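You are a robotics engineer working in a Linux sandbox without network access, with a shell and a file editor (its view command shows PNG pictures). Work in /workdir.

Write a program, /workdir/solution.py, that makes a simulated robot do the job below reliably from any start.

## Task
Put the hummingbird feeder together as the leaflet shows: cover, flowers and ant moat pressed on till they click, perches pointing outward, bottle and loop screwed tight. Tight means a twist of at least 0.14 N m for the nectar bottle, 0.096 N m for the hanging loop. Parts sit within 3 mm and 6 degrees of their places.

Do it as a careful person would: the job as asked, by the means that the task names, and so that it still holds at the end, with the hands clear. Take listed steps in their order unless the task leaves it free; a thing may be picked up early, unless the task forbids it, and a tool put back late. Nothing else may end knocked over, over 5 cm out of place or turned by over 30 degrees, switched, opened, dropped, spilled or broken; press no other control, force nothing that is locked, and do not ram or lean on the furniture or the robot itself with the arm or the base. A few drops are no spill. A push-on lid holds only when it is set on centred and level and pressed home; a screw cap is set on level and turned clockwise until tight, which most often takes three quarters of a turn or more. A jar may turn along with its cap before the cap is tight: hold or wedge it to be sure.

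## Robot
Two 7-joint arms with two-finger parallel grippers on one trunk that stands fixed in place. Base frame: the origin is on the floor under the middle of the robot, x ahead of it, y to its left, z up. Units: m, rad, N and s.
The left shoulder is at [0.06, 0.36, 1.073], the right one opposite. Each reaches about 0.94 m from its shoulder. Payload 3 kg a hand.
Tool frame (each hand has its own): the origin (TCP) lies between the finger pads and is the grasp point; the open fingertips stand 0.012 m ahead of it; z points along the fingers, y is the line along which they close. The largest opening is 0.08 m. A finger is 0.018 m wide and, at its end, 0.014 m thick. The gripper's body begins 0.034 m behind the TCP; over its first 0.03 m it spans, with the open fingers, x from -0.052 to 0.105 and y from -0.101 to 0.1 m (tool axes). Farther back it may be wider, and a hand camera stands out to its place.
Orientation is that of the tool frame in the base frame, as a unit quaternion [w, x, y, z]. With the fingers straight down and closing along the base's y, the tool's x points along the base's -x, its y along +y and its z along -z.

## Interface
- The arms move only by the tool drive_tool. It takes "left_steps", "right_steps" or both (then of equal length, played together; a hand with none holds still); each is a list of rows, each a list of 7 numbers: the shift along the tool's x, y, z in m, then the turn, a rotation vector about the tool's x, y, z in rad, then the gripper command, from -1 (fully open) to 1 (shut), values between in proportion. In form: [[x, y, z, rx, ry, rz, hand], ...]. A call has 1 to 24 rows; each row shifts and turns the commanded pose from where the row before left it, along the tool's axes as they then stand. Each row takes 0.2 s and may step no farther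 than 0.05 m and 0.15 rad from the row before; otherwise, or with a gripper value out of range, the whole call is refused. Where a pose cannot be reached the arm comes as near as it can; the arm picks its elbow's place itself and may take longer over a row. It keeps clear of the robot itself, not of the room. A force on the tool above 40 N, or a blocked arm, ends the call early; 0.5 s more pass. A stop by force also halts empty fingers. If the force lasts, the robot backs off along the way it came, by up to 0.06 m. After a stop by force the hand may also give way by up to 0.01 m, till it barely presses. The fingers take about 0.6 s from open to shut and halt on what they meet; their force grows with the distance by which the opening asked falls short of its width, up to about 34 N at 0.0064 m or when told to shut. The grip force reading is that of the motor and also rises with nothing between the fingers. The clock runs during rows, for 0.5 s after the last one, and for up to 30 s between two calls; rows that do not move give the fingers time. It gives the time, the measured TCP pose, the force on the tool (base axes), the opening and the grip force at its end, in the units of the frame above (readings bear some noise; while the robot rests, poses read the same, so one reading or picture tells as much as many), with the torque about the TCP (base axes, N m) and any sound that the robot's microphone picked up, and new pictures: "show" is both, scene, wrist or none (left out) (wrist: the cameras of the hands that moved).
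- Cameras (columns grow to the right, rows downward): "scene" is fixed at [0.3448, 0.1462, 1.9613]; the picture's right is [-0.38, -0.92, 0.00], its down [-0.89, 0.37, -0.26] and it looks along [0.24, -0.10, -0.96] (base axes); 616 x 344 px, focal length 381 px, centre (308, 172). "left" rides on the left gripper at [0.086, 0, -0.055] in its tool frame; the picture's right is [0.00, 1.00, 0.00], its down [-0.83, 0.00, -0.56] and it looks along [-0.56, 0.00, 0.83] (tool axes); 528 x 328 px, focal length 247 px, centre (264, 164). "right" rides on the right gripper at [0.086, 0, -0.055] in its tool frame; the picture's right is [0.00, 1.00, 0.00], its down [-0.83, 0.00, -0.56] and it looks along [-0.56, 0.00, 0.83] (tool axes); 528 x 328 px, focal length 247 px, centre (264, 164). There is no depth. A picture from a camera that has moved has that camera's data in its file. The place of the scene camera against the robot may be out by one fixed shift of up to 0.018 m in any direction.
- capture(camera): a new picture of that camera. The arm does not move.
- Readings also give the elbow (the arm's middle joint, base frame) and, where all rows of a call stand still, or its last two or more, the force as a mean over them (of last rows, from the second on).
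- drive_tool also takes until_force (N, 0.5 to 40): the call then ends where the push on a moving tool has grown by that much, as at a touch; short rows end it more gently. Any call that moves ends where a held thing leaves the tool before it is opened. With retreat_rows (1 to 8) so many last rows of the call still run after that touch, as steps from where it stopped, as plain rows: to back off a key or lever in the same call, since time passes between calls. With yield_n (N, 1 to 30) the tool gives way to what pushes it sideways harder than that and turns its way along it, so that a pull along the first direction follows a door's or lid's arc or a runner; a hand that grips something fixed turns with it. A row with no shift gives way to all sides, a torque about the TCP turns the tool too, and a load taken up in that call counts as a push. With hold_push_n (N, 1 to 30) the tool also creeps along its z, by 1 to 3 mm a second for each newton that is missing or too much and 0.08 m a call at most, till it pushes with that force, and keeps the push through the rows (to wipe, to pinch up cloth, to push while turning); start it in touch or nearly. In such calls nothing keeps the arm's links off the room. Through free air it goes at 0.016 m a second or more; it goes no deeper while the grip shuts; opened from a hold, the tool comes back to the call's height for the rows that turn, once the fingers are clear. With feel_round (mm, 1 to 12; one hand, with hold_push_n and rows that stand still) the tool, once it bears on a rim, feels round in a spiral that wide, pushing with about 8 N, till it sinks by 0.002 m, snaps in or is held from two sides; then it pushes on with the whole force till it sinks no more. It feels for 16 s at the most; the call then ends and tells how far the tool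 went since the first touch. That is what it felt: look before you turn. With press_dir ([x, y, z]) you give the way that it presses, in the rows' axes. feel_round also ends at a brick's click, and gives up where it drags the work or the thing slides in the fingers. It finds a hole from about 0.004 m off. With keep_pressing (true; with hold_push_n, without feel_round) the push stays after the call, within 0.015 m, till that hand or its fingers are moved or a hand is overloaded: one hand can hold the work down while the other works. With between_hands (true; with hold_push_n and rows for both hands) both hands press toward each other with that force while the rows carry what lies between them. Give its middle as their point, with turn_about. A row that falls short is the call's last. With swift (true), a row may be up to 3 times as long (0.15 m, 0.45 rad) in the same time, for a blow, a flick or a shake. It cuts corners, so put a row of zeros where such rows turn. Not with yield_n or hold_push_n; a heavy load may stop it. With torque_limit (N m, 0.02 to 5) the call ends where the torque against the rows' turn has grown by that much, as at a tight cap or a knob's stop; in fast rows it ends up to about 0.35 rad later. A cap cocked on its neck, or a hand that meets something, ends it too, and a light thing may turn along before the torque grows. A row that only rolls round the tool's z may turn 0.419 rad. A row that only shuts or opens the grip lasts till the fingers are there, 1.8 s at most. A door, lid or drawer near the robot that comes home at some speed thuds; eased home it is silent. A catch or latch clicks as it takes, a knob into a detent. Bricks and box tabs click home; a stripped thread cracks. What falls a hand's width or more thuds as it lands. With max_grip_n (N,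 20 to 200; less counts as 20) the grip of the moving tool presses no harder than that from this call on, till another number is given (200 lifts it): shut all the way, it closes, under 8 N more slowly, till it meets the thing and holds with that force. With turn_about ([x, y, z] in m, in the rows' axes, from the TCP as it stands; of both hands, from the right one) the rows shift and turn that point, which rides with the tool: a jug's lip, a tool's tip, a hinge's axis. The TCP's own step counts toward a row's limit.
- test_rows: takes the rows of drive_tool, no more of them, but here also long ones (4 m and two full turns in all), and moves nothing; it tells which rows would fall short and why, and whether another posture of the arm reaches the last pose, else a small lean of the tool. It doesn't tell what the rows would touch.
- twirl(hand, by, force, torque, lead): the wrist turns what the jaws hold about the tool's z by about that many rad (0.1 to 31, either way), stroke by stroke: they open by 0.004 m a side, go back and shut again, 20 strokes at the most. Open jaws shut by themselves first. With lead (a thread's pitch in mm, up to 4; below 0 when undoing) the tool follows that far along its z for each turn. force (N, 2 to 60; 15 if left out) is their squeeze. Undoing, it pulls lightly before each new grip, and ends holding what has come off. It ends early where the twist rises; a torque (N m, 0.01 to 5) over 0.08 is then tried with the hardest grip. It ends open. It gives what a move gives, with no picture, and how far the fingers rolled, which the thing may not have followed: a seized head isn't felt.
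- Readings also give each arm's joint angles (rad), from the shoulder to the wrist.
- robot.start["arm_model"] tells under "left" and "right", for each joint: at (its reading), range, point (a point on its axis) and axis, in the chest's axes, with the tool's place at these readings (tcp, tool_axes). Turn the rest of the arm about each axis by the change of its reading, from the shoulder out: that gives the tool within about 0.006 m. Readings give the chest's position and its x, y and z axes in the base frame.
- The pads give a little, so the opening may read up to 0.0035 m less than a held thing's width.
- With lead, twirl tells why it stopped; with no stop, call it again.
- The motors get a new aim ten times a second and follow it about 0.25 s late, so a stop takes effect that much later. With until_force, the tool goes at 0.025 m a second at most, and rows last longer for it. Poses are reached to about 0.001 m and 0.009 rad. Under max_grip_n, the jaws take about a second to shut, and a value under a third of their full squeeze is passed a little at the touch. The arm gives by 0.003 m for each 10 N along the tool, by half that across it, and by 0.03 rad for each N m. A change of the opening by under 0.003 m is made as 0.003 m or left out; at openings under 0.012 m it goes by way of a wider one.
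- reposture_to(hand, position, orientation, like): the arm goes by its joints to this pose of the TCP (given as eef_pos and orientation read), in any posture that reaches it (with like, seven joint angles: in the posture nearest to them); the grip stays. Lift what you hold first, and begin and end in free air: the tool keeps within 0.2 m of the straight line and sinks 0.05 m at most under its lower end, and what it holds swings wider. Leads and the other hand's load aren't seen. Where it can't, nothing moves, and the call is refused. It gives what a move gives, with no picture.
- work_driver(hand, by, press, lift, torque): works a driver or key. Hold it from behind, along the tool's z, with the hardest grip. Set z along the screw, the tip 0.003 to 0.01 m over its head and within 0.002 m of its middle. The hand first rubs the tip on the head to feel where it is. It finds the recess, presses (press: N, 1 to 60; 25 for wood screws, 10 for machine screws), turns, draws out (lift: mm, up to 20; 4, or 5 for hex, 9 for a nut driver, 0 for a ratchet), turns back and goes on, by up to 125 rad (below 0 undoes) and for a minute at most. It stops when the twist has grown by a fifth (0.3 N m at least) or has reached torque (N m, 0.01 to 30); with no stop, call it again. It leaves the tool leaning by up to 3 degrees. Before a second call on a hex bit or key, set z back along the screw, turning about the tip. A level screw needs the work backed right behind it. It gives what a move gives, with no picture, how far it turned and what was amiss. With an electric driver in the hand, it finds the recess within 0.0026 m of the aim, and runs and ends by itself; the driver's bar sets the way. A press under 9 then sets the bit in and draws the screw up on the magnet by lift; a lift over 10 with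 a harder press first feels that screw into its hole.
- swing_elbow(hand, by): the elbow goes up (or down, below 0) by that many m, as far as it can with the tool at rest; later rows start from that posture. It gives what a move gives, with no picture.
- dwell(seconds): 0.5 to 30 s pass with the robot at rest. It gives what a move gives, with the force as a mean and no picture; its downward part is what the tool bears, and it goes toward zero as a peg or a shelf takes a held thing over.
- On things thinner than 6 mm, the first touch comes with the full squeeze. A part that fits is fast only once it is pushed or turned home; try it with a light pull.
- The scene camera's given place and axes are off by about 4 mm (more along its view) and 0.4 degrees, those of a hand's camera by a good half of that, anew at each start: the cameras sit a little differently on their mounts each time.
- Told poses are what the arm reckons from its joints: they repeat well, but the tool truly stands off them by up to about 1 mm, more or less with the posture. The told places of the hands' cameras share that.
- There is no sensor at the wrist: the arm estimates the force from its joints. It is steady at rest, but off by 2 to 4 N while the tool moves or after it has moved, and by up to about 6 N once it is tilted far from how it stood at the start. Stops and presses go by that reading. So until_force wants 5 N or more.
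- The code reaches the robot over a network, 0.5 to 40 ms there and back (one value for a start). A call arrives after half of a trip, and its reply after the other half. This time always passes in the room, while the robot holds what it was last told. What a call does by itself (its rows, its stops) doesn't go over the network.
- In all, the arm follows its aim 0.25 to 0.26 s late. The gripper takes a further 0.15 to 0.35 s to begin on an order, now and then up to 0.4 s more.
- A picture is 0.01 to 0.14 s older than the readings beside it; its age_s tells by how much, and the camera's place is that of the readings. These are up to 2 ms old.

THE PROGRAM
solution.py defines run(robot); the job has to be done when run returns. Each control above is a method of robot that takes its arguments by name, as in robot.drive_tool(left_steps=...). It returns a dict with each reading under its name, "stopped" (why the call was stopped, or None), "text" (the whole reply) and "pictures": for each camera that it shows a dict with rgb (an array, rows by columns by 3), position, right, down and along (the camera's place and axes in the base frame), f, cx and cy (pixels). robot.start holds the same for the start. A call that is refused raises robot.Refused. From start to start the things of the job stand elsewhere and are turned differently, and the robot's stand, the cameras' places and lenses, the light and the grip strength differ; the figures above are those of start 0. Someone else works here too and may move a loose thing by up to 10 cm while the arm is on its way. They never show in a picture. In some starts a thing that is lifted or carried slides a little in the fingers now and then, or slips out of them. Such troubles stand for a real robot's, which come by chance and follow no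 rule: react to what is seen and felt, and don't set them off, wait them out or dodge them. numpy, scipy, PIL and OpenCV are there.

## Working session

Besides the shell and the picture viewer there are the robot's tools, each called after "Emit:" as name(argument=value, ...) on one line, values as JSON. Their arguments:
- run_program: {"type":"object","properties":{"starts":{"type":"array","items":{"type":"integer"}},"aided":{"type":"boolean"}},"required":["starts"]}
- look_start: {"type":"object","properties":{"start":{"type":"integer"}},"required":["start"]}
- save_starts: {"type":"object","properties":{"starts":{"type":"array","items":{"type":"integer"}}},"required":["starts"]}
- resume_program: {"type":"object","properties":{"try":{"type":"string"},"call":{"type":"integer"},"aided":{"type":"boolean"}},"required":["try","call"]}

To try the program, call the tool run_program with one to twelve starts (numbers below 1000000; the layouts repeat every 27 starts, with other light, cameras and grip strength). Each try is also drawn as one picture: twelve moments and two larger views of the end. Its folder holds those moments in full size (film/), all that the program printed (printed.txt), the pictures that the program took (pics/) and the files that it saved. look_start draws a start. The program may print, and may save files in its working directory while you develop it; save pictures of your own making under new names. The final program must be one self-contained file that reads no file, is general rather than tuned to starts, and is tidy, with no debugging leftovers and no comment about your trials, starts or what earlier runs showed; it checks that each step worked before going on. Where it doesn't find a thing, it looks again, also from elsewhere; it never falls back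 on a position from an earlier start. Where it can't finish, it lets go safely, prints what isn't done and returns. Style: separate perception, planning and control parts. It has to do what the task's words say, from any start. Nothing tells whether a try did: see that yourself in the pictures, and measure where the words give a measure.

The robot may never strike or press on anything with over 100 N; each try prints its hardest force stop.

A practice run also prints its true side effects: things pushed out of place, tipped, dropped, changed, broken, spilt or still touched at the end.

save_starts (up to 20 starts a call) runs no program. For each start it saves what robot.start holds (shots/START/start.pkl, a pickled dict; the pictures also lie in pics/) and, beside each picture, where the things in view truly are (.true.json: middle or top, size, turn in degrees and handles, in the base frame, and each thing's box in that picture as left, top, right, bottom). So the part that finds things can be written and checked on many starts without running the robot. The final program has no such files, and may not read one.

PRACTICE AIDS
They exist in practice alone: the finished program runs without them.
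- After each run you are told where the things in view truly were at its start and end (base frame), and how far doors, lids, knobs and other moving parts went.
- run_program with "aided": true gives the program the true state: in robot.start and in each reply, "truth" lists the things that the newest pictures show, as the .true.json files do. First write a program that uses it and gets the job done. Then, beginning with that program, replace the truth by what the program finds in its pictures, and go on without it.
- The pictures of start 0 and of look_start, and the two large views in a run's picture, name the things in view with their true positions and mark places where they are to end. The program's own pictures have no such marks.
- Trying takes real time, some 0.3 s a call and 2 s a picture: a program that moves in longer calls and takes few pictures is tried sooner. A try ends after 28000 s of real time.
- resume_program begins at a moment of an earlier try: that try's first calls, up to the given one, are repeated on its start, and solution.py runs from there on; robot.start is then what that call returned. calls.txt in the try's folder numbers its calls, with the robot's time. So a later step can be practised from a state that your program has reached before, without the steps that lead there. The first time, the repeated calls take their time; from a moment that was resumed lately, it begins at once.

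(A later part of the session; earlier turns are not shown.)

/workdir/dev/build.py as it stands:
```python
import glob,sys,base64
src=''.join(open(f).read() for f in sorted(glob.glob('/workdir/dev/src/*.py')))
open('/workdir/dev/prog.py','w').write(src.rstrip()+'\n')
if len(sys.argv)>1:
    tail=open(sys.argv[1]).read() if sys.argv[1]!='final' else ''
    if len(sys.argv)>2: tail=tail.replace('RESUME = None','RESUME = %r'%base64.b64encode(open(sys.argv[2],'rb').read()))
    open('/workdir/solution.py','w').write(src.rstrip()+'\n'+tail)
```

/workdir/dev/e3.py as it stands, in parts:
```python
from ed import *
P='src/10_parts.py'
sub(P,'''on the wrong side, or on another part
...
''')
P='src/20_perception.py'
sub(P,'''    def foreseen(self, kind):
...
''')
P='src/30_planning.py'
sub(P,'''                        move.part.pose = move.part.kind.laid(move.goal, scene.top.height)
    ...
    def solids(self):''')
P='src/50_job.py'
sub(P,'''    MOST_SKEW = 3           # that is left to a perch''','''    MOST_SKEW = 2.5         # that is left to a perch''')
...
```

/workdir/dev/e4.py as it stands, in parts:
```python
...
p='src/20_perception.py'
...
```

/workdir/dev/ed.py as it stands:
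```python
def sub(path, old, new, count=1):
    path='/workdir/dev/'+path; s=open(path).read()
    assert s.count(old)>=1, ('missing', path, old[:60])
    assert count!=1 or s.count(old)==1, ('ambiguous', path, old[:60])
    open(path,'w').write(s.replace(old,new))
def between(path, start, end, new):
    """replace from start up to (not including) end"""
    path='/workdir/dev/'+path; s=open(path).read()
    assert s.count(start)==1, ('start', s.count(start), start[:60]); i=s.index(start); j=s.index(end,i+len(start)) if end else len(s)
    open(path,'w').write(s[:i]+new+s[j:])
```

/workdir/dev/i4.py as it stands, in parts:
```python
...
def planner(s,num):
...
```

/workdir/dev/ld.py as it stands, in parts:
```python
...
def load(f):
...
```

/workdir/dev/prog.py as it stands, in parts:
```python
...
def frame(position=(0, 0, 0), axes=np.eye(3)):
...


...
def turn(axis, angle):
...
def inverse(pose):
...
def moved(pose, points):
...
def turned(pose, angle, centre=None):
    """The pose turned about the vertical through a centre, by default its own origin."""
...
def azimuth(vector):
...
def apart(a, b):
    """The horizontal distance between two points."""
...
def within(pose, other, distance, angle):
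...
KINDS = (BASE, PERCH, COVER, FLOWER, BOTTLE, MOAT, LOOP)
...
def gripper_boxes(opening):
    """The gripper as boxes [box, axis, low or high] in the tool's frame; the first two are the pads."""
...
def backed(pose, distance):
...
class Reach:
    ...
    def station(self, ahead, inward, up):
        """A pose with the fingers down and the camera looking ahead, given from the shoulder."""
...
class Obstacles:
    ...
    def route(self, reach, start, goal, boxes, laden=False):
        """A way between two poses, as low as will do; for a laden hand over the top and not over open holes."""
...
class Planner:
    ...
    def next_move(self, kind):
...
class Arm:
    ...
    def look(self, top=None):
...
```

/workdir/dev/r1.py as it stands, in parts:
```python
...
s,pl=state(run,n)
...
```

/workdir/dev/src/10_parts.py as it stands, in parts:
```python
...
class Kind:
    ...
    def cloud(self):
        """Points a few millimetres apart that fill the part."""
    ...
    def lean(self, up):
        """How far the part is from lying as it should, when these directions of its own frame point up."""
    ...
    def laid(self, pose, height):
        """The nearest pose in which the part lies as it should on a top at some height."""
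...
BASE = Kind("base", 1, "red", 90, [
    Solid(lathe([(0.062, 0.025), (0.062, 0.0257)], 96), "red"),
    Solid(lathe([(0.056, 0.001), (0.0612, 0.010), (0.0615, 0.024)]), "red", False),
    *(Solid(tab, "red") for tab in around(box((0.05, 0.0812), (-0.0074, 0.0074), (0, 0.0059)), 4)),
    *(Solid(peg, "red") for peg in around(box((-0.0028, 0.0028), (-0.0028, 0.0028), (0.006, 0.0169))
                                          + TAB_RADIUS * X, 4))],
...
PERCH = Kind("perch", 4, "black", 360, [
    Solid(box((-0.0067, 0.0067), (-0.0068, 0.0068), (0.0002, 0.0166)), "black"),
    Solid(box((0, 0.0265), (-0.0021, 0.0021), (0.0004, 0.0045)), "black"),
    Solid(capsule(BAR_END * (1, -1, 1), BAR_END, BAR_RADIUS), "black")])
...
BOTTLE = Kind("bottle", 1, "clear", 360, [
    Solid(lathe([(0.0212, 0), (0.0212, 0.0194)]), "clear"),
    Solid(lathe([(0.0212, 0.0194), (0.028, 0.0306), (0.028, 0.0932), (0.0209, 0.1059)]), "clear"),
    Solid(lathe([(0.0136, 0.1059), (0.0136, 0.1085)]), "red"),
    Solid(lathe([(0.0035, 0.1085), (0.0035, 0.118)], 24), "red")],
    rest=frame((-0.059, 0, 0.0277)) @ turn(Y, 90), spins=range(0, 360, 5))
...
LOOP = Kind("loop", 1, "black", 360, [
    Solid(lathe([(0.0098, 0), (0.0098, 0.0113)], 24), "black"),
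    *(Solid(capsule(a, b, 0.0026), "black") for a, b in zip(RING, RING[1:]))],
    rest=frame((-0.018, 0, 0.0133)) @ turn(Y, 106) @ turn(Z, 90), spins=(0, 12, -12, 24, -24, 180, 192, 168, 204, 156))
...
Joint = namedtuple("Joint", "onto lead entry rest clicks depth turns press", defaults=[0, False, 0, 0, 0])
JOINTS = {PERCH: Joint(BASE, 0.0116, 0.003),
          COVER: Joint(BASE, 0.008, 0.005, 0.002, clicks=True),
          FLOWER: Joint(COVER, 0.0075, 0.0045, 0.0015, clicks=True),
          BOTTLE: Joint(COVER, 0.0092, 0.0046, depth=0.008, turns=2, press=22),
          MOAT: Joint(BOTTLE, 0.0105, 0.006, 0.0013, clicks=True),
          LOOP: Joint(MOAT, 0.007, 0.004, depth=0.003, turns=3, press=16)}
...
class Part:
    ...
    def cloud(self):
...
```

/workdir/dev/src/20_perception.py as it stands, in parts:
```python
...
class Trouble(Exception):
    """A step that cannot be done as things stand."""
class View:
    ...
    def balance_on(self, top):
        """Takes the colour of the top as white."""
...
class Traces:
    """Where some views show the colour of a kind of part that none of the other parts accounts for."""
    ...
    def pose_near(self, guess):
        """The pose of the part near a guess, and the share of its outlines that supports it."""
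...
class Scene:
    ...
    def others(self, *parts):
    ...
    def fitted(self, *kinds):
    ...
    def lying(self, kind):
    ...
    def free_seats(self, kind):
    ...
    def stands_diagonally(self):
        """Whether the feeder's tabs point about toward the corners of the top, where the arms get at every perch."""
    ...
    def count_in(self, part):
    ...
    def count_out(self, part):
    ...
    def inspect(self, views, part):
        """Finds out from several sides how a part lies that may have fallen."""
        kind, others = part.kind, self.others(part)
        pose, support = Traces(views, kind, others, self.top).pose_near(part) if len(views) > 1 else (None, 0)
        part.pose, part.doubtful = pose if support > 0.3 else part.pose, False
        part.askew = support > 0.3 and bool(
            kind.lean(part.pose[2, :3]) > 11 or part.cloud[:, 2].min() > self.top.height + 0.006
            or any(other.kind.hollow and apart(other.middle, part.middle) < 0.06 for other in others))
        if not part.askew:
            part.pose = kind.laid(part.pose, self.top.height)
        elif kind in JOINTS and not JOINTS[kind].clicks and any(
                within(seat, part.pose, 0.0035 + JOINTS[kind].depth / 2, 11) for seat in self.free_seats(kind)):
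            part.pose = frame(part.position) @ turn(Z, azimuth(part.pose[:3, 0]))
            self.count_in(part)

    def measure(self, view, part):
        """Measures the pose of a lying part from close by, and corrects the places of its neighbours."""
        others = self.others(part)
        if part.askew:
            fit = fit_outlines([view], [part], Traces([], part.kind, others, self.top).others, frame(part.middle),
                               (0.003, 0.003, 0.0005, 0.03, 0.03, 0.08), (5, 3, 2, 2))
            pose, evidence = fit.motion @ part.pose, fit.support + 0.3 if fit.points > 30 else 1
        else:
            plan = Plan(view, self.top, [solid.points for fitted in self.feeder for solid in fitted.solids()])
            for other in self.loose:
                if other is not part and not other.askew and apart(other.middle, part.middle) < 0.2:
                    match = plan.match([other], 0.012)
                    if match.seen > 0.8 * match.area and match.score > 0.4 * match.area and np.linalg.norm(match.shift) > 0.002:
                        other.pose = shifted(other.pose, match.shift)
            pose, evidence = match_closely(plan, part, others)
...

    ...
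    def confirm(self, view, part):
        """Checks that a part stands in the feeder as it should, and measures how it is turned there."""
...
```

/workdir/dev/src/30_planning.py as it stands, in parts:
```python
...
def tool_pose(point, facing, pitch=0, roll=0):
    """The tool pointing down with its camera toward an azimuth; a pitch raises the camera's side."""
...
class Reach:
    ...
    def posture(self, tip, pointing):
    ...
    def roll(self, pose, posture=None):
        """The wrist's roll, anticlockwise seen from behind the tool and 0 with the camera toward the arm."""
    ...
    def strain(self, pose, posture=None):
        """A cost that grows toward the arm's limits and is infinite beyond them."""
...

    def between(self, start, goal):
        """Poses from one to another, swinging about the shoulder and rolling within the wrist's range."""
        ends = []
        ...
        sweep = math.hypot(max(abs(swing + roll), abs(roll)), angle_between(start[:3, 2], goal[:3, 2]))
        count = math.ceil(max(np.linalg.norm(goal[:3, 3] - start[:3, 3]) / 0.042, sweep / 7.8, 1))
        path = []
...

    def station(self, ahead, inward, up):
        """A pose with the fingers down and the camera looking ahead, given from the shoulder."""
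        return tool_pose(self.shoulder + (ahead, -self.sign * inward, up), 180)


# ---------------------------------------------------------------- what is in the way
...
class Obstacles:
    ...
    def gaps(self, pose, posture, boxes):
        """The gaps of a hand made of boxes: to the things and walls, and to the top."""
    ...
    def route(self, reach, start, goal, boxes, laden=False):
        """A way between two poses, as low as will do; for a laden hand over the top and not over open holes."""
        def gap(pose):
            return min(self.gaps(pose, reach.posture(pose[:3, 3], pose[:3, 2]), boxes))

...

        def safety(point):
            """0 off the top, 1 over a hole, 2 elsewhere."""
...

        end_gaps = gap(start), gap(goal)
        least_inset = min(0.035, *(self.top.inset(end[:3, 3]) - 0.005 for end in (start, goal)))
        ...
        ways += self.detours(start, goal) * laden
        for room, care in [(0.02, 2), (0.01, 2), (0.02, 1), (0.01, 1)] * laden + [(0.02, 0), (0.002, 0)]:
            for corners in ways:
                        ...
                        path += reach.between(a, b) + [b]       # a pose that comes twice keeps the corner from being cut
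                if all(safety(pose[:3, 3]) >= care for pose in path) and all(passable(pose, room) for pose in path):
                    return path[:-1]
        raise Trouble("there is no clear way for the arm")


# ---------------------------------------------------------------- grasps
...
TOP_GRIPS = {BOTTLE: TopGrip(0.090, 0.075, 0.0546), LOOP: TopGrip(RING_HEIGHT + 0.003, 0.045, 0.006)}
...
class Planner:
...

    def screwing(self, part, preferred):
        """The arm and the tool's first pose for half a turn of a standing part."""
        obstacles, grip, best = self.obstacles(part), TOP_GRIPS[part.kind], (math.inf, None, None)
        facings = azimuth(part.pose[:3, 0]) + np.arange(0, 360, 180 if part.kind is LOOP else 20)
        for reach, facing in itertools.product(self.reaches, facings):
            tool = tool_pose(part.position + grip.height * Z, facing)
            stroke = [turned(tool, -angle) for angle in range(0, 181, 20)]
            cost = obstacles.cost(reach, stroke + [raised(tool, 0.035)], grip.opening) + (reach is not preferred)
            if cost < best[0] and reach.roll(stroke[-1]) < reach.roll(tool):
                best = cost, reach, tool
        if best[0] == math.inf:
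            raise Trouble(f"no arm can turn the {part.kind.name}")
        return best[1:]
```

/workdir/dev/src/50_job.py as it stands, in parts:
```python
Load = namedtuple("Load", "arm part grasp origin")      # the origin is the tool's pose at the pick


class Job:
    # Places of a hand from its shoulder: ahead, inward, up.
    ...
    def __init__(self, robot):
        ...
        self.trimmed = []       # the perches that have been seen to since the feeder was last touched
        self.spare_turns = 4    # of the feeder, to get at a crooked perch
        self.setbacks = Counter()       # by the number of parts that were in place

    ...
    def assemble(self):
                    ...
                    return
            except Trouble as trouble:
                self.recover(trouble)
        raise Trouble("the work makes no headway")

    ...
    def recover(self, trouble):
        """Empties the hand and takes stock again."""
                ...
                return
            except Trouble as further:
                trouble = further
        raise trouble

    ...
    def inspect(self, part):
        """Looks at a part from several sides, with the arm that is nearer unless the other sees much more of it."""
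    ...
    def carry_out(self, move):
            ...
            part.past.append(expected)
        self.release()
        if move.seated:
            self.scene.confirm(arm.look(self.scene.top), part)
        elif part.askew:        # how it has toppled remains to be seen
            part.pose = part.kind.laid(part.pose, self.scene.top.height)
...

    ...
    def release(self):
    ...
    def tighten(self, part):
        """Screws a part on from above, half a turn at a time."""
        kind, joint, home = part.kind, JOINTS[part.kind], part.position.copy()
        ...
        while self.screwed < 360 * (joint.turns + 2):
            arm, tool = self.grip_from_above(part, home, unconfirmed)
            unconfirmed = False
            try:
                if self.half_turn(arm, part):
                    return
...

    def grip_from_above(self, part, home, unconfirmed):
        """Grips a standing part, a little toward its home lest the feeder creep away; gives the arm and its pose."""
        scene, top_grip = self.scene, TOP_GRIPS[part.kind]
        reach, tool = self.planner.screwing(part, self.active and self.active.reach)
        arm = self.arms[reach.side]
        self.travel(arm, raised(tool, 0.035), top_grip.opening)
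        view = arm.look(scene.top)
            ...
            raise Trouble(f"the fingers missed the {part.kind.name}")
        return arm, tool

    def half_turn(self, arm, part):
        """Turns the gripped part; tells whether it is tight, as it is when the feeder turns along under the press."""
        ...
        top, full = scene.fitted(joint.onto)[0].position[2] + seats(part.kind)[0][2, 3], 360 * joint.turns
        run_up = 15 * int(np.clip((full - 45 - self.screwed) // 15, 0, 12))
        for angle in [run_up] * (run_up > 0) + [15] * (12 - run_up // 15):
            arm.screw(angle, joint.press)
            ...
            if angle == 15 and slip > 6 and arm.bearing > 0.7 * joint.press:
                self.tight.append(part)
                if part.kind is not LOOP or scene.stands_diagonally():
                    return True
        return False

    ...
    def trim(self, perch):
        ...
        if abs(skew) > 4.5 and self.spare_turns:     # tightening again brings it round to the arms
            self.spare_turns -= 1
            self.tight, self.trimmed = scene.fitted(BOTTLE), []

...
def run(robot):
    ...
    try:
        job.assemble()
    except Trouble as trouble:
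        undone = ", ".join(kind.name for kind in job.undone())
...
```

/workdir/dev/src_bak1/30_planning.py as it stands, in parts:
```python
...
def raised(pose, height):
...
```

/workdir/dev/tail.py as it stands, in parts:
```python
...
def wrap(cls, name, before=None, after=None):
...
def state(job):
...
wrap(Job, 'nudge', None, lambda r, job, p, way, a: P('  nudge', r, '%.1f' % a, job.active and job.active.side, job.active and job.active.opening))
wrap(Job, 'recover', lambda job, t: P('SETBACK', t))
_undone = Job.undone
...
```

```bash
cd /workdir/dev && cp -r src src_bak7 && cat > e1.py <<'E'
from ed import *
P='src/30_planning.py'; J='src/50_job.py'; V='src/20_perception.py'
sub(P,'''    def between(self, start, goal):
        """Poses from one to another, swinging about the shoulder and rolling within the wrist's range."""''','''    def between(self, start, goal, fewest=1):
        """Poses from one to another, swinging about the shoulder and rolling within the wrist's range."""''')
sub(P,"/ 0.042, sweep / 7.8, 1))","/ 0.042, sweep / 7.8, fewest))")
between(P,'''        def gap(pose):
            return min(self.gaps(''','''        def safety(point):''','''        def gaps(pose):
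            return self.gaps(pose, reach.posture(pose[:3, 3], pose[:3, 2]), boxes)

        def passable(pose, room):
            """Whether there is this much room at a pose; beside and over the ends, what they have will do."""
            distances = [np.linalg.norm(pose[:3, 3] - end[:3, 3]) for end in (start, goal)]
            needed = min(room, *(end_gap + 5 * room * min(distance, 4 * apart(pose[:3, 3], end[:3, 3]))
                                 for end, end_gap, distance in zip((start, goal), end_gaps, distances)))
            return (min(distances) < 0.04 or reach.strain(pose) < math.inf) and min(gaps(pose)) > needed - 0.002

        def slowed(path):
            """The path in shorter steps where it passes close to something."""
            return [pose for a, b in itertools.pairwise([start, *path]) for pose in (
                reach.between(a, b, 3) if min(gaps(a)[0], gaps(b)[0]) < 0.025 and not np.allclose(a, b) else [b])]

''')
sub(P,"end_gaps = gap(start), gap(goal)","end_gaps = min(gaps(start)), min(gaps(goal))")
sub(P,"[(0.02, 0), (0.002, 0)]:","[(0.02, 0), (0.01, 0), (0.002, 0)]:")
sub(P,'''                if all(safety(pose[:3, 3]) >= care for pose in path) and all(passable(pose, room) for pose in path):
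                    return path[:-1]
''','''                if all(safety(pose[:3, 3]) >= care for pose in path) and all(passable(pose, room) for pose in path):
                    path = slowed(path)
                    if all(passable(pose, room) for pose in path):
                        return path[:-1]
''')
between(P,'''    def screwing(self, part, preferred):''',None,'''    def screwing(self, part, preferred):
        """The arm, the tool's first pose and the angle of a stroke that turns a standing part, by half a turn if it can."""
        obstacles, grip, best = self.obstacles(part), TOP_GRIPS[part.kind], (math.inf, None, None)
        facings = azimuth(part.pose[:3, 0]) + np.arange(0, 360, 180 if part.kind is LOOP else 20)
        for stroke in (180, 120, 60, 30):
            for reach, facing in itertools.product(self.reaches, facings):
                tool = tool_pose(part.position + grip.height * Z, facing)
                poses = [turned(tool, -angle) for angle in range(0, stroke + 1, 15)]
                cost = obstacles.cost(reach, poses + [raised(tool, 0.035)], grip.opening) + (reach is not preferred)
                if cost < best[0] and reach.roll(poses[-1]) < reach.roll(tool):
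                    best = cost, reach, tool
            if best[0] < math.inf:
                return *best[1:], stroke
        raise Trouble(f"no arm can turn the {part.kind.name}")

''')
sub('src/10_parts.py',"PERCH: Joint(BASE, 0.0116, 0.003)","PERCH: Joint(BASE, 0.0116, 0.009)")
# job
sub(J,'''        self.spare_turns = 4    # of the feeder, to get at a crooked perch
''','''        self.spare_turns = 4    # quarter turns of the whole feeder, to get at a crooked perch
        self.turn_owed = 0.0    # how far at least the feeder is still to be turned for that
''')
sub(J,'''            arm, tool = self.grip_from_above(part, home, unconfirmed)
            unconfirmed = False
            try:
                if self.half_turn(arm, part):''','''            reach, tool, stroke = self.planner.screwing(part, self.active and self.active.reach)
            arm = self.arms[reach.side]
            tool = self.grip_from_above(arm, tool, part, home, unconfirmed)
            unconfirmed = False
            try:
                if self.turn_by(arm, part, stroke):''')
sub(J,'''"""Screws a part on from above, half a turn at a time."""''','''"""Screws a part on from above, stroke by stroke."""''')
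sub(J,'''    def grip_from_above(self, part, home, unconfirmed):
        """Grips a standing part, a little toward its home lest the feeder creep away; gives the arm and its pose."""
        scene, top_grip = self.scene, TOP_GRIPS[part.kind]
        reach, tool = self.planner.screwing(part, self.active and self.active.reach)
        arm = self.arms[reach.side]
''','''    def grip_from_above(self, arm, tool, part, home, unconfirmed):
        """Grips a standing part, a little toward its home lest the feeder creep away; gives the tool's pose."""
        scene, top_grip = self.scene, TOP_GRIPS[part.kind]
''')
sub(J,'''        return arm, tool

    def half_turn(self, arm, part):''','''        return tool

    def turn_by(self, arm, part, stroke):''')
sub(J,'''// 15, 0, 12))
        for angle in [run_up] * (run_up > 0) + [15] * (12 - run_up // 15):''','''// 15, 0, stroke // 15))
        for angle in [run_up] * (run_up > 0) + [15] * ((stroke - run_up) // 15):''')
sub(J,'''                self.tight.append(part)
                if part.kind is not LOOP or scene.stands_diagonally():''','''                self.tight.append(part)
                self.turn_owed -= slip
                if part.kind is not LOOP or self.turn_owed <= 0 and scene.stands_diagonally():''')
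sub(J,'''            self.spare_turns -= 1
            self.tight, self.trimmed = scene.fitted(BOTTLE), []''','''            self.spare_turns, self.turn_owed = self.spare_turns - 1, 45
            self.tight, self.trimmed = scene.fitted(BOTTLE), []''')
sub(J,'''        self.release()
        if move.seated:
            self.scene.confirm(arm.look(self.scene.top), part)
''','''        released = arm.pose @ inverse(self.load.grasp.pose)
        self.release()
        if move.seated:
            self.scene.confirm(arm.look(self.scene.top), part)
            if part.kind is PERCH and apart(released[:3, 3], part.position) > 0.006:
                self.scene.count_out(part)
                raise Trouble("the perch has come down beside its peg")
''')
# perception
between(V,'''        part.askew = support > 0.3 and bool(''','''    def measure(self, view, part):''','''        seated = kind in JOINTS and not JOINTS[kind].clicks and any(
            within(seat, part.pose, 0.0035 + JOINTS[kind].depth / 2, 11) for seat in self.free_seats(kind))
        part.askew = support > 0.3 and bool(
            kind.lean(part.pose[2, :3]) > 11 or part.cloud[:, 2].min() > self.top.height + 0.006
            or any(other.kind.hollow and apart(other.middle, part.middle) < 0.06 for other in others))
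        if seated:
            part.pose = frame(part.position) @ turn(Z, azimuth(part.pose[:3, 0]))
            self.count_in(part)
        elif not part.askew:
            part.pose = kind.laid(part.pose, self.top.height)

''')
E
python e1.py && python build.py && OMP_NUM_THREADS=1 python r1.py 043_start31 781 '[0.644,0.038]'; cat > r4.py <<'E'
from ld import *
for run,n in (('043_start39',221),('043_start39',300),('043_start39',383),('043_start42',936)):
    (s,p,*views),t=load(f'/workdir/runs/{run}/d{n:04d}_inspect.pkl')
    for v in views: v.balance_on(s.top)
    pose,sup=Traces(views,p.kind,s.others(p),s.top).pose_near(p)
    print(run,n,sup,[ (1e3*(pose[:3,3]-q[:3,3])).round(1) for q in s.free_seats(PERCH)])
    s.inspect(views,p); print(p in s.feeder,p.askew)
E
OMP_NUM_THREADS=1 python r4.py
```

```text
start [ 0.662 -0.093  0.98 ] z [-0.24  0.32 -0.92] x [-0.54  0.74  0.4 ] roll -61.31033332101582 [-106.9998963   197.00010676]
right goal [0.63  0.052 0.983] z [ 0.  0. -1.] x [-0.7   0.72  0.  ] roll -81.59943806483743
feeder [ 0.70189198 -0.00816906  0.88587942]
[ 0.662 -0.093  0.98 ] z [-0.24  0.32 -0.92] x [-0.54  0.74  0.4 ] roll -61 gaps [0.01  0.078] strain 0.0 bend 69 twist 24 str 0.607
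[ 0.662 -0.093  0.992] z [-0.24  0.32 -0.92] x [-0.54  0.74  0.4 ] roll -62 gaps [0.011 0.091] strain 0.0 bend 70 twist 24 str 0.609
[ 0.662 -0.093  1.004] z [-0.24  0.32 -0.92] x [-0.54  0.74  0.4 ] roll -62 gaps [0.01  0.103] strain 0.0 bend 72 twist 23 str 0.612
[ 0.662 -0.093  1.016] z [-0.24  0.32 -0.92] x [-0.54  0.74  0.4 ] roll -63 gaps [0.011 0.115] strain 0.0 bend 73 twist 23 str 0.614
[ 0.662 -0.093  1.029] z [-0.24  0.32 -0.92] x [-0.54  0.74  0.4 ] roll -64 gaps [0.016 0.127] strain 0.0 bend 74 twist 23 str 0.617
[ 0.662 -0.093  1.041] z [-0.24  0.32 -0.92] x [-0.54  0.74  0.4 ] roll -64 gaps [0.016 0.14 ] strain 0.0 bend 76 twist 23 str 0.620
[ 0.662 -0.093  1.053] z [-0.24  0.32 -0.92] x [-0.54  0.74  0.4 ] roll -65 gaps [0.016 0.152] strain 0.0 bend 77 twist 23 str 0.624
[ 0.662 -0.093  1.065] z [-0.24  0.32 -0.92] x [-0.54  0.74  0.4 ] roll -65 gaps [0.018 0.164] strain 0.0 bend 79 twist 23 str 0.627
[ 0.662 -0.093  1.078] z [-0.24  0.32 -0.92] x [-0.54  0.74  0.4 ] roll -66 gaps [0.026 0.176] strain 0.0 bend 80 twist 22 str 0.631
[ 0.662 -0.093  1.09 ] z [-0.24  0.32 -0.92] x [-0.54  0.74  0.4 ] roll -66 gaps [0.03  0.189] strain 0.0 bend 82 twist 22 str 0.635
[ 0.662 -0.093  1.127] z [-0.24  0.32 -0.92] x [-0.54  0.74  0.4 ] roll -68 gaps [0.03  0.225] strain 0.0 bend 86 twist 22 str 0.648
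[ 0.662 -0.093  1.163] z [-0.24  0.32 -0.92] x [-0.54  0.74  0.4 ] roll -70 gaps [0.03  0.262] strain 0.0 bend 92 twist 22 str 0.663
[ 0.662 -0.093  1.163] z [-0.24  0.32 -0.92] x [-0.54  0.74  0.4 ] roll -70 gaps [0.03  0.262] strain 0.0 bend 92 twist 22 str 0.663
[ 0.658 -0.057  1.163] z [-0.19  0.23 -0.95] x [-0.59  0.75  0.3 ] roll -73 gaps [0.03  0.262] strain 0.0 bend 90 twist 17 str 0.668
[ 0.651 -0.021  1.163] z [-0.14  0.15 -0.98] x [-0.63  0.75  0.2 ] roll -76 gaps [0.03  0.263] strain 0.0 bend 89 twist 11 str 0.673
[0.641 0.015 1.163] z [-0.07  0.07 -0.99] x [-0.67  0.74  0.1 ] roll -79 gaps [0.03  0.264] strain 0.0 bend 88 twist 6 str 0.678
[0.63  0.052 1.163] z [ 0.  0. -1.] x [-0.7   0.72  0.  ] roll -82 gaps [0.03  0.265] strain 0.0 bend 87 twist 0 str 0.683
[0.63  0.052 1.163] z [ 0.  0. -1.] x [-0.7   0.72  0.  ] roll -82 gaps [0.03  0.265] strain 0.0 bend 87 twist 0 str 0.683
[0.63  0.052 1.127] z [ 0.  0. -1.] x [-0.7   0.72  0.  ] roll -82 gaps [0.03  0.229] strain 0.0 bend 81 twist 0 str 0.668
[0.63  0.052 1.091] z [ 0.  0. -1.] x [-0.7   0.72  0.  ] roll -82 gaps [0.03  0.193] strain 0.0 bend 76 twist 0 str 0.655
[0.63  0.052 1.055] z [ 0.  0. -1.] x [-0.7   0.72  0.  ] roll -82 gaps [0.029 0.157] strain 0.0 bend 71 twist 0 str 0.643
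[0.63  0.052 1.043] z [ 0.  0. -1.] x [-0.7   0.72  0.  ] roll -82 gaps [0.025 0.145] strain 0.0 bend 69 twist 0 str 0.640
[0.63  0.052 1.031] z [ 0.  0. -1.] x [-0.7   0.72  0.  ] roll -82 gaps [0.023 0.133] strain 0.0 bend 68 twist 0 str 0.637
[0.63  0.052 1.019] z [ 0.  0. -1.] x [-0.7   0.72 -0.  ] roll -82 gaps [0.016 0.121] strain 0.0 bend 66 twist 0 str 0.634
[0.63  0.052 1.007] z [ 0.  0. -1.] x [-0.7   0.72 -0.  ] roll -82 gaps [0.011 0.109] strain 0.0 bend 65 twist 0 str 0.631
[0.63  0.052 0.995] z [ 0.  0. -1.] x [-0.7   0.72 -0.  ] roll -82 gaps [0.011 0.097] strain 0.0 bend 63 twist 0 str 0.628
[0.63  0.052 0.983] z [ 0.  0. -1.] x [-0.7   0.72  0.  ] roll -82 gaps [0.011 0.085] strain 0.0 bend 62 twist 0 str 0.626
043_start39 221 0.6551059730250481 [array([ 26.2, -99.9,  -0.3]), array([126.7, -71.6,  -0.3]), array([-2. ,  0.6, -0.3])]
True False
043_start39 300 0.7410207939508506 [array([ 1. ,  0.7, -0.4]), array([102.1, -25. ,  -0.4]), array([ 26.7, 101.9,  -0.4])]
True False
043_start39 383 0.8371647509578544 [array([-101.2,   27. ,    0. ]), array([-0.1,  1.2,  0. ]), array([-75.5, 128.1,   0. ])]
True True
043_start42 936 0.9467353951890034 [array([28.1, 41.9, -5.9])]
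False False
```

```bash
cd /workdir/dev && cat z4.py; OMP_NUM_THREADS=1 python z4.py 043_start39:160 043_start39:170 043_start42:483 043_start40:294
```

```text
from ld import *
ims=[]
for a in sys.argv[1:]:
    run,n=a.split(':')
    (s,v,p,tool),t=load(f'/workdir/runs/{run}/d{int(n):04d}_held.pkl')
    T=[x for x in t if p.kind.name in x['name']]
    c=moved(p.pose,(p.kind.points.min(0)+p.kind.points.max(0))/2)
    print(a,[( (inverse(tool)[:3,:3]@(np.array(x['centre'])-c)*1e3).round(1),x['tilt'],x['yaw']) for x in T], azimuth(p.pose[:3,0]))
    im=overlay(v,[p],4); ims.append(im[600:1312,700:1420])
sheet(ims,2,'/workdir/dev/a.png',1)
043_start39:160 [(array([ 155.8, -183. ,   59.5]), 0, -99.0), (array([85.8, 84.5, 53.7]), 0, -93.0), (array([ 132.4, -281.3,   59.6]), 0, -93.0), (array([0.8, 0.3, 3.8]), 5, 178.0)] 178.05212917986472
043_start39:170 [(array([ 155.3, -182.1,   59. ]), 0, -99.0), (array([84.7, 84. ,  2.6]), 0, -92.0), (array([ 132.6, -280.5,   58.8]), 0, -93.0), (array([0.3, 0.4, 3.6]), 5, 178.0)] 178.39570845019395
043_start42:483 [(array([ 85.6, -84.7,  61.4]), 0, -93.0), (array([86. , 83.7, 61.4]), 0, 87.0), (array([169.4,  -1.2,  61.6]), 0, 176.0), (array([0.3, 0.3, 7.2]), 3, -4.0)] -3.8985098770143654
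043_start40:294 [(array([48.7, 58.4, 37.5]), 0, 29.0), (array([ 1.7,  0.7, -4.2]), 1, -117.0), (array([ 76. , -30. ,  27.3]), 0, 122.0), (array([104. ,  28.8,  17.5]), 0, 97.0)] -63.072678977555476
```

View /workdir/dev/a.png

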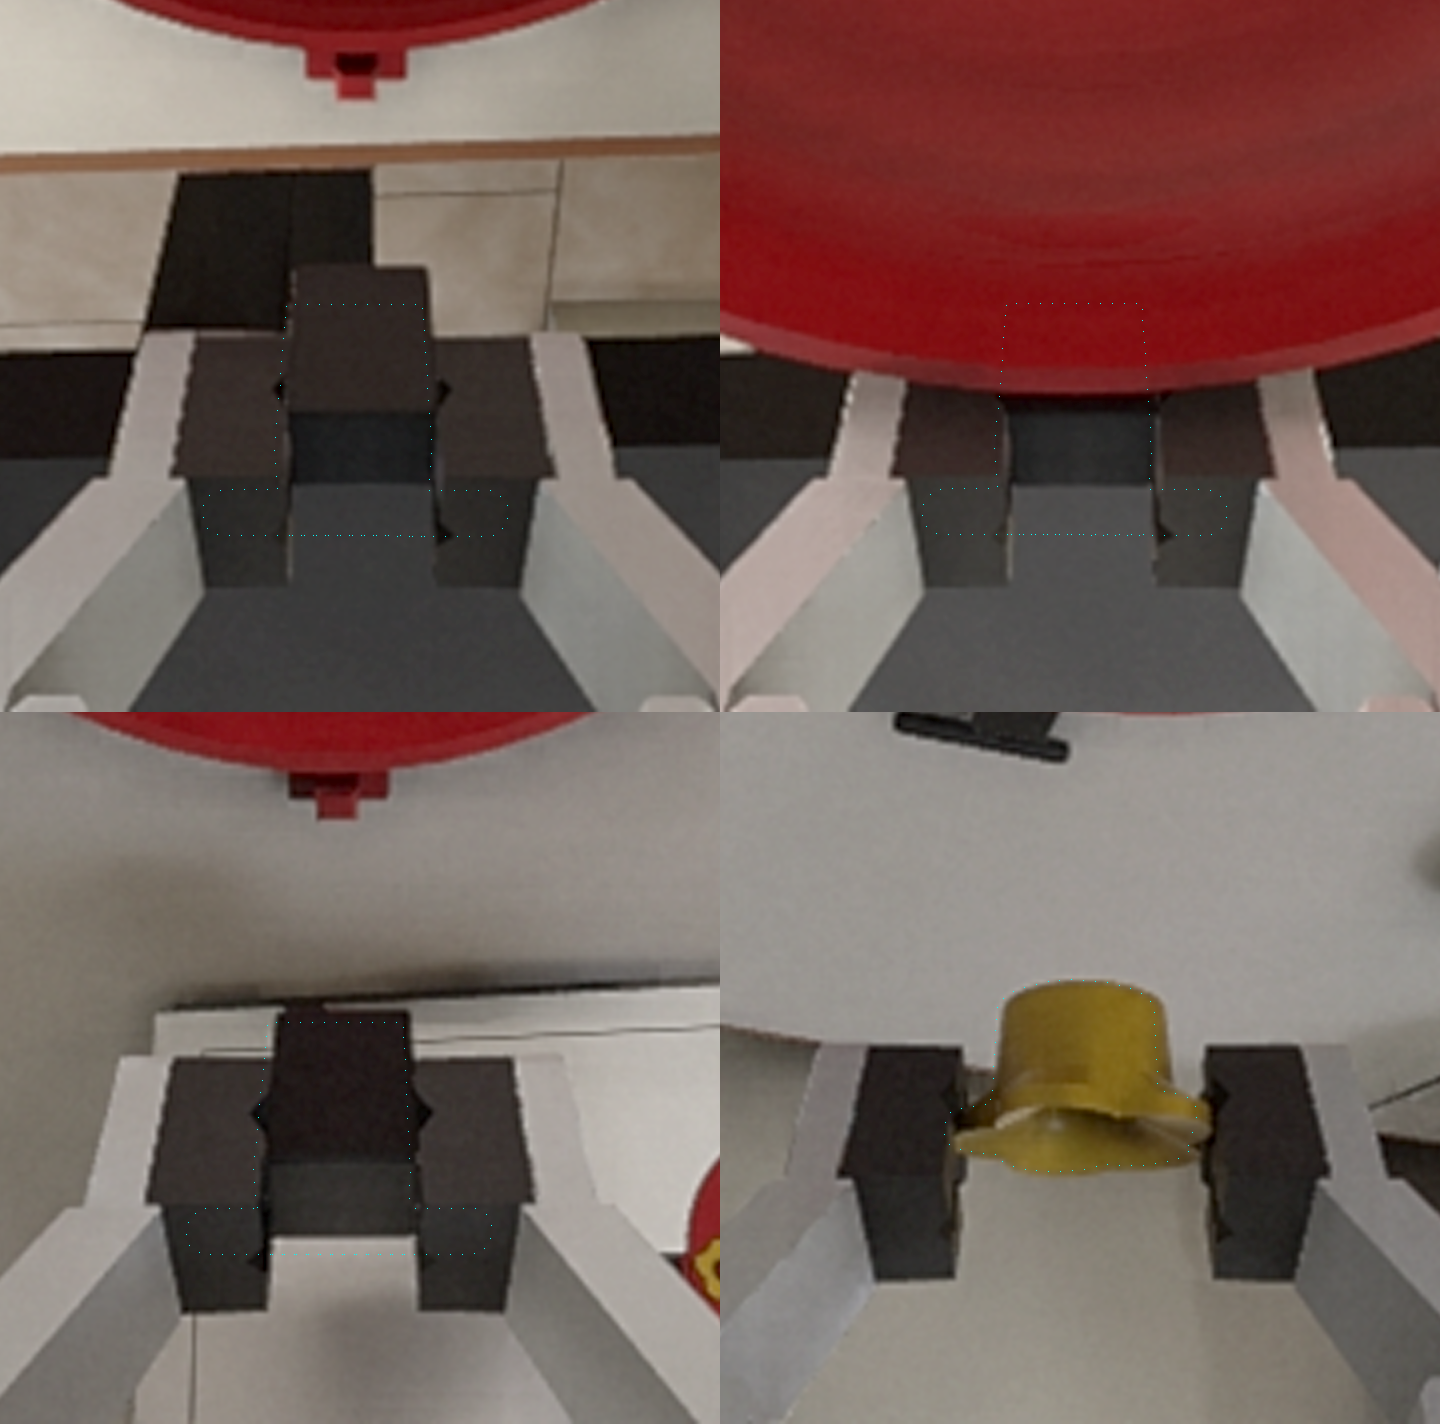

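```bash
cd /workdir/dev && cat > e2.py <<'E'
from ed import *
J='src/50_job.py'; V='src/20_perception.py'
sub(V,'''        part.askew = support > 0.3 and bool(''','''        part.askew = support > 0.3 and not seated and bool(''')
sub(J,'''Load = namedtuple("Load", "arm part grasp origin")      # the origin is the tool's pose at the pick
''','''Load = namedtuple("Load", "arm part grasp origin")      # the origin is the tool's pose at the pick

SETBACKS = (Trouble, ValueError, cv2.error)     # the last two come from a picture that has nothing to measure
''')
sub(J,'''            except Trouble as trouble:
                self.recover(trouble)''','''            except SETBACKS as trouble:
                self.recover(trouble)''')
sub(J,'''            except Trouble as further:
                trouble = further''','''            except SETBACKS as further:
                trouble = further''')
sub(J,'''        job.assemble()
    except Trouble as trouble:''','''        job.assemble()
    except SETBACKS as trouble:''')
sub('tail.py','''    except Trouble as trouble:
        P('GAVE UP', trouble)''','''    except SETBACKS as trouble:
        P('GAVE UP', trouble)''')
sub('tail.py',"wrap(Job, 'recover', lambda job, t: P('SETBACK', t))","wrap(Job, 'recover', lambda job, t: P('SETBACK', t, *([] if isinstance(t, Trouble) else traceback.format_exception(t))))")
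E
python e2.py && python build.py && cat > r5.py <<'E'
import sys,glob,time
from st import *
tot=[]
for run in sys.argv[1:]:
    for f in sorted(glob.glob(f'/workdir/runs/{run}/s0*.pkl'))[::2]:
        n=int(f[-8:-4]); s,pl=state(run,n)
        if s.site is None or any(p.doubtful for p in s.loose): continue
        und=[k for k in KINDS if s.lying(k)]
        if not und: continue
        try: m=pl.next_move(und[0])
        except Trouble: continue
        r=m.reach; t=time.time(); out=[]
        try:
            a=pl.obstacles().route(r,r.station(0.36,-0.05,0.09),backed(m.part.pose@m.grasp.pose,0.075),gripper_boxes(m.grasp.opening)); out.append(len(a))
            pts=moved(inverse(m.grasp.pose),m.part.kind.points); bx=np.r_[gripper_boxes(m.grasp.width),[np.c_[pts.min(0),pts.max(0)]]]
            b=pl.obstacles(m.part).route(r,raised(m.part.pose@m.grasp.pose,0.02),raised(m.goal@m.grasp.pose,0.055),bx,True); out.append(len(b))
            out.append(round(max(p[2,3] for p in b)-s.top.height,2) if b else 0)
        except Trouble as e: out.append(str(e))
        print(run,n,m.part.kind.name,out,'%.1fs'%(time.time()-t),flush=True)
E
(OMP_NUM_THREADS=1 python r5.py 043_start2 043_start30 > r5a.txt &  OMP_NUM_THREADS=1 python r5.py 043_start40 043_start45 > r5b.txt; wait); cat r5a.txt r5b.txt
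```

```text
043_start2 33 loop [19, 33, np.float64(0.07)] 0.2s
043_start2 54 cover [13, 22, np.float64(0.15)] 0.1s
043_start2 74 base [15, 15, np.float64(0.08)] 0.1s
043_start2 113 perch [10, 23, np.float64(0.08)] 0.1s
043_start2 198 perch [10, 12, np.float64(0.08)] 0.1s
043_start2 271 cover [12, 25, np.float64(0.13)] 0.2s
043_start2 299 flower [22, 32, np.float64(0.13)] 0.2s
043_start2 345 flower [9, 34, np.float64(0.1)] 0.3s
043_start2 382 bottle [11, 10, np.float64(0.08)] 0.1s
043_start2 405 bottle [10, 16, np.float64(0.18)] 0.1s
043_start2 501 moat [14, 21, np.float64(0.08)] 0.1s
043_start2 522 moat [16, 35, np.float64(0.21)] 0.2s
043_start2 550 loop [9, 20, np.float64(0.23)] 0.1s
043_start30 33 moat [12, 9, np.float64(0.07)] 0.1s
043_start30 70 perch [13, 13, np.float64(0.08)] 0.1s
043_start30 112 perch [9, 21, np.float64(0.07)] 0.1s
043_start30 148 perch [24, 19, np.float64(0.15)] 0.4s
043_start30 192 perch [24, 24, np.float64(0.2)] 0.3s
043_start30 241 flower [12, 13, np.float64(0.1)] 0.1s
043_start30 284 flower [15, 18, np.float64(0.13)] 0.1s
043_start30 322 flower [24, 32, np.float64(0.1)] 0.2s
043_start30 349 bottle [14, 19, np.float64(0.18)] 0.1s
043_start30 443 moat [12, 15, np.float64(0.21)] 0.1s
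043_start30 468 loop [9, 9, np.float64(0.07)] 0.1s
043_start30 489 loop [11, 46, np.float64(0.23)] 0.2s
043_start40 33 moat [12, 4, np.float64(0.07)] 0.1s
043_start40 70 perch [15, 27, np.float64(0.11)] 0.6s
043_start40 111 perch [22, 48, np.float64(0.11)] 0.3s
043_start40 152 perch [21, 3, np.float64(0.07)] 0.1s
043_start40 193 cover [9, 10, np.float64(0.1)] 0.1s
043_start40 240 flower [22, 35, np.float64(0.1)] 0.2s
043_start40 283 flower [12, 13, np.float64(0.1)] 0.1s
043_start40 344 flower [13, 29, np.float64(0.1)] 0.2s
043_start40 420 bottle [21, 34, np.float64(0.18)] 0.2s
043_start40 517 moat [30, 42, np.float64(0.21)] 0.3s
043_start40 546 loop [14, 20, np.float64(0.14)] 0.2s
043_start40 566 loop [15, 21, np.float64(0.23)] 0.2s
043_start45 33 cover [12, 30, np.float64(0.26)] 0.2s
043_start45 69 perch [10, 3, np.float64(0.08)] 0.1s
043_start45 109 perch [9, 6, np.float64(0.08)] 0.1s
043_start45 153 perch [14, 11, np.float64(0.07)] 0.1s
043_start45 193 cover [14, 18, np.float64(0.1)] 0.1s
043_start45 238 flower [7, 12, np.float64(0.1)] 0.1s
043_start45 285 flower [10, 17, np.float64(0.1)] 0.1s
043_start45 309 bottle [11, 28, np.float64(0.18)] 0.1s
043_start45 349 bottle [12, 29, np.float64(0.18)] 0.1s
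043_start45 373 moat [11, 19, np.float64(0.22)] 0.1s
043_start45 448 moat [11, 15, np.float64(0.21)] 0.1s
043_start45 488 loop [11, 16, np.float64(0.23)] 0.1s
```

```bash
cd /workdir/dev && cat smoke.py | head -50; ls ../runs/043_start39/s08*.pkl
```

```text
from st import *
import prog,sys
class Fake:
    class Refused(Exception): pass
    def __init__(s,st): s.start=st; s.r=dict(st); s.n=0; s.grip=0.006
    def drive_tool(s,**k):
        s.n+=1; r=s.r=dict(s.r); r['text']=''; r['stopped']=None
        for h in ('left','right'):
            if h+'_steps' in k:
                w,*x=r[h+'_orientation']; T=frame(r[h+'_eef_pos'],Rotation.from_quat([*x,w]).as_matrix())
                assert len(k[h+'_steps'])<=24
                for row in k[h+'_steps']: T=T@frame(row[:3],rotation(row[3:6])); r[h+'_width']=max((1-row[6])*0.04,s.grip)
                q=Rotation.from_matrix(T[:3,:3]).as_quat(); r[h+'_orientation']=[q[3],*q[:3]]; r[h+'_eef_pos']=T[:3,3].copy(); r[h+'_wrist_force']=[0,0,16]
        return r
    def swing_elbow(s,**k): return s.r
    def reposture_to(s,**k): return s.r
run,n=sys.argv[1],int(sys.argv[2]); s,pl=state(run,n)
st=pickle.load(open(f'/workdir/shots/{int(run.split("start")[1])%27}/start.pkl','rb')); robot=Fake(st); job=Job(robot); job.scene,job.planner=s,Planner(s,[a.reach for a in job.arms.values()])
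for a in job.arms.values(): a.calibrated=True
job.tight=s.fitted(BOTTLE); Arm.look=lambda a,t=None:None; true={}
def mf(s,v,g,held=()):
    if job.screwed>1050 and job.active.opening==0:
        b=s.feeder[0]; s.move_feeder(turned(b.pose,-13)@inverse(b.pose)); print('turned',azimuth(b.pose[:3,0])); return -13
    return 0
def cf(s,v,p):
    if p.kind is PERCH:
        true.setdefault(p,[7,-7,1,-6][len(true)%4]); p.pose=turned(p.pose,true[p]-s.skew(p)); print('confirm',p.position.round(2),true[p])
N=Job.nudge
def nudge(job,p,way,angle):
    r=N(job,p,way,angle); print(' nudge',r,way,angle,job.active.side,job.active.opening); true[p]+=(angle+way*4)*r; return r
Job.nudge=nudge; Scene.measure_feeder=mf; Scene.confirm=cf; Scene.measure=lambda *a:None; prog.measure_held=lambda v,p,t,o:p.pose
Job.recover=lambda j,t:(_ for _ in ()).throw(t)
if s.lying(LOOP):
    G=Arm.grip
    def grip(a,w): robot.grip=w; return G(a,w)
    Arm.grip=grip
job.assemble(); print('done',robot.n)
../runs/043_start39/s0880.pkl
../runs/043_start39/s0896.pkl
../runs/043_start39/s0899.pkl
```

```bash
cd /workdir/dev && OMP_NUM_THREADS=1 python smoke.py 043_start39 899 | tail -30; python build.py tail.py
```

```text
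 nudge False 1.0 7.0 right 0.08
turned -61.84332775789091
turned -74.8433277578909
turned -87.84332775789089
turned -100.8433277578909
turned -113.84332775789089
turned -126.84332775789092
confirm [ 0.79 -0.16  0.89] 2.842170943040401e-14
confirm [ 0.81 -0.26  0.89] -7.0
confirm [ 0.81 -0.26  0.89] -7.0
 nudge True 1.0 7.0 right 0.08
confirm [ 0.81 -0.26  0.89] 4.0
 nudge False -1.0 -4.0 right 0.08
confirm [ 0.79 -0.16  0.89] 2.842170943040401e-14
confirm [ 0.69 -0.17  0.89] 1
confirm [ 0.71 -0.27  0.89] -6
confirm [ 0.71 -0.27  0.89] -6
 nudge True 1.0 6.000000000000014 right 0.001
confirm [ 0.71 -0.27  0.89] 4.000000000000014
confirm [ 0.71 -0.27  0.89] 4.000000000000014
 nudge True -1.0 -4.000000000000014 right 0.001
confirm [ 0.71 -0.27  0.89] -4.0
confirm [ 0.71 -0.27  0.89] -4.0
 nudge True 1.0 0.0 right 0.001
confirm [ 0.71 -0.27  0.89] 0.0
confirm [ 0.79 -0.16  0.89] 2.842170943040401e-14
confirm [ 0.81 -0.26  0.89] 4.0
 nudge False -1.0 -4.0 right 0.08
confirm [ 0.69 -0.17  0.89] 1
done 142
```

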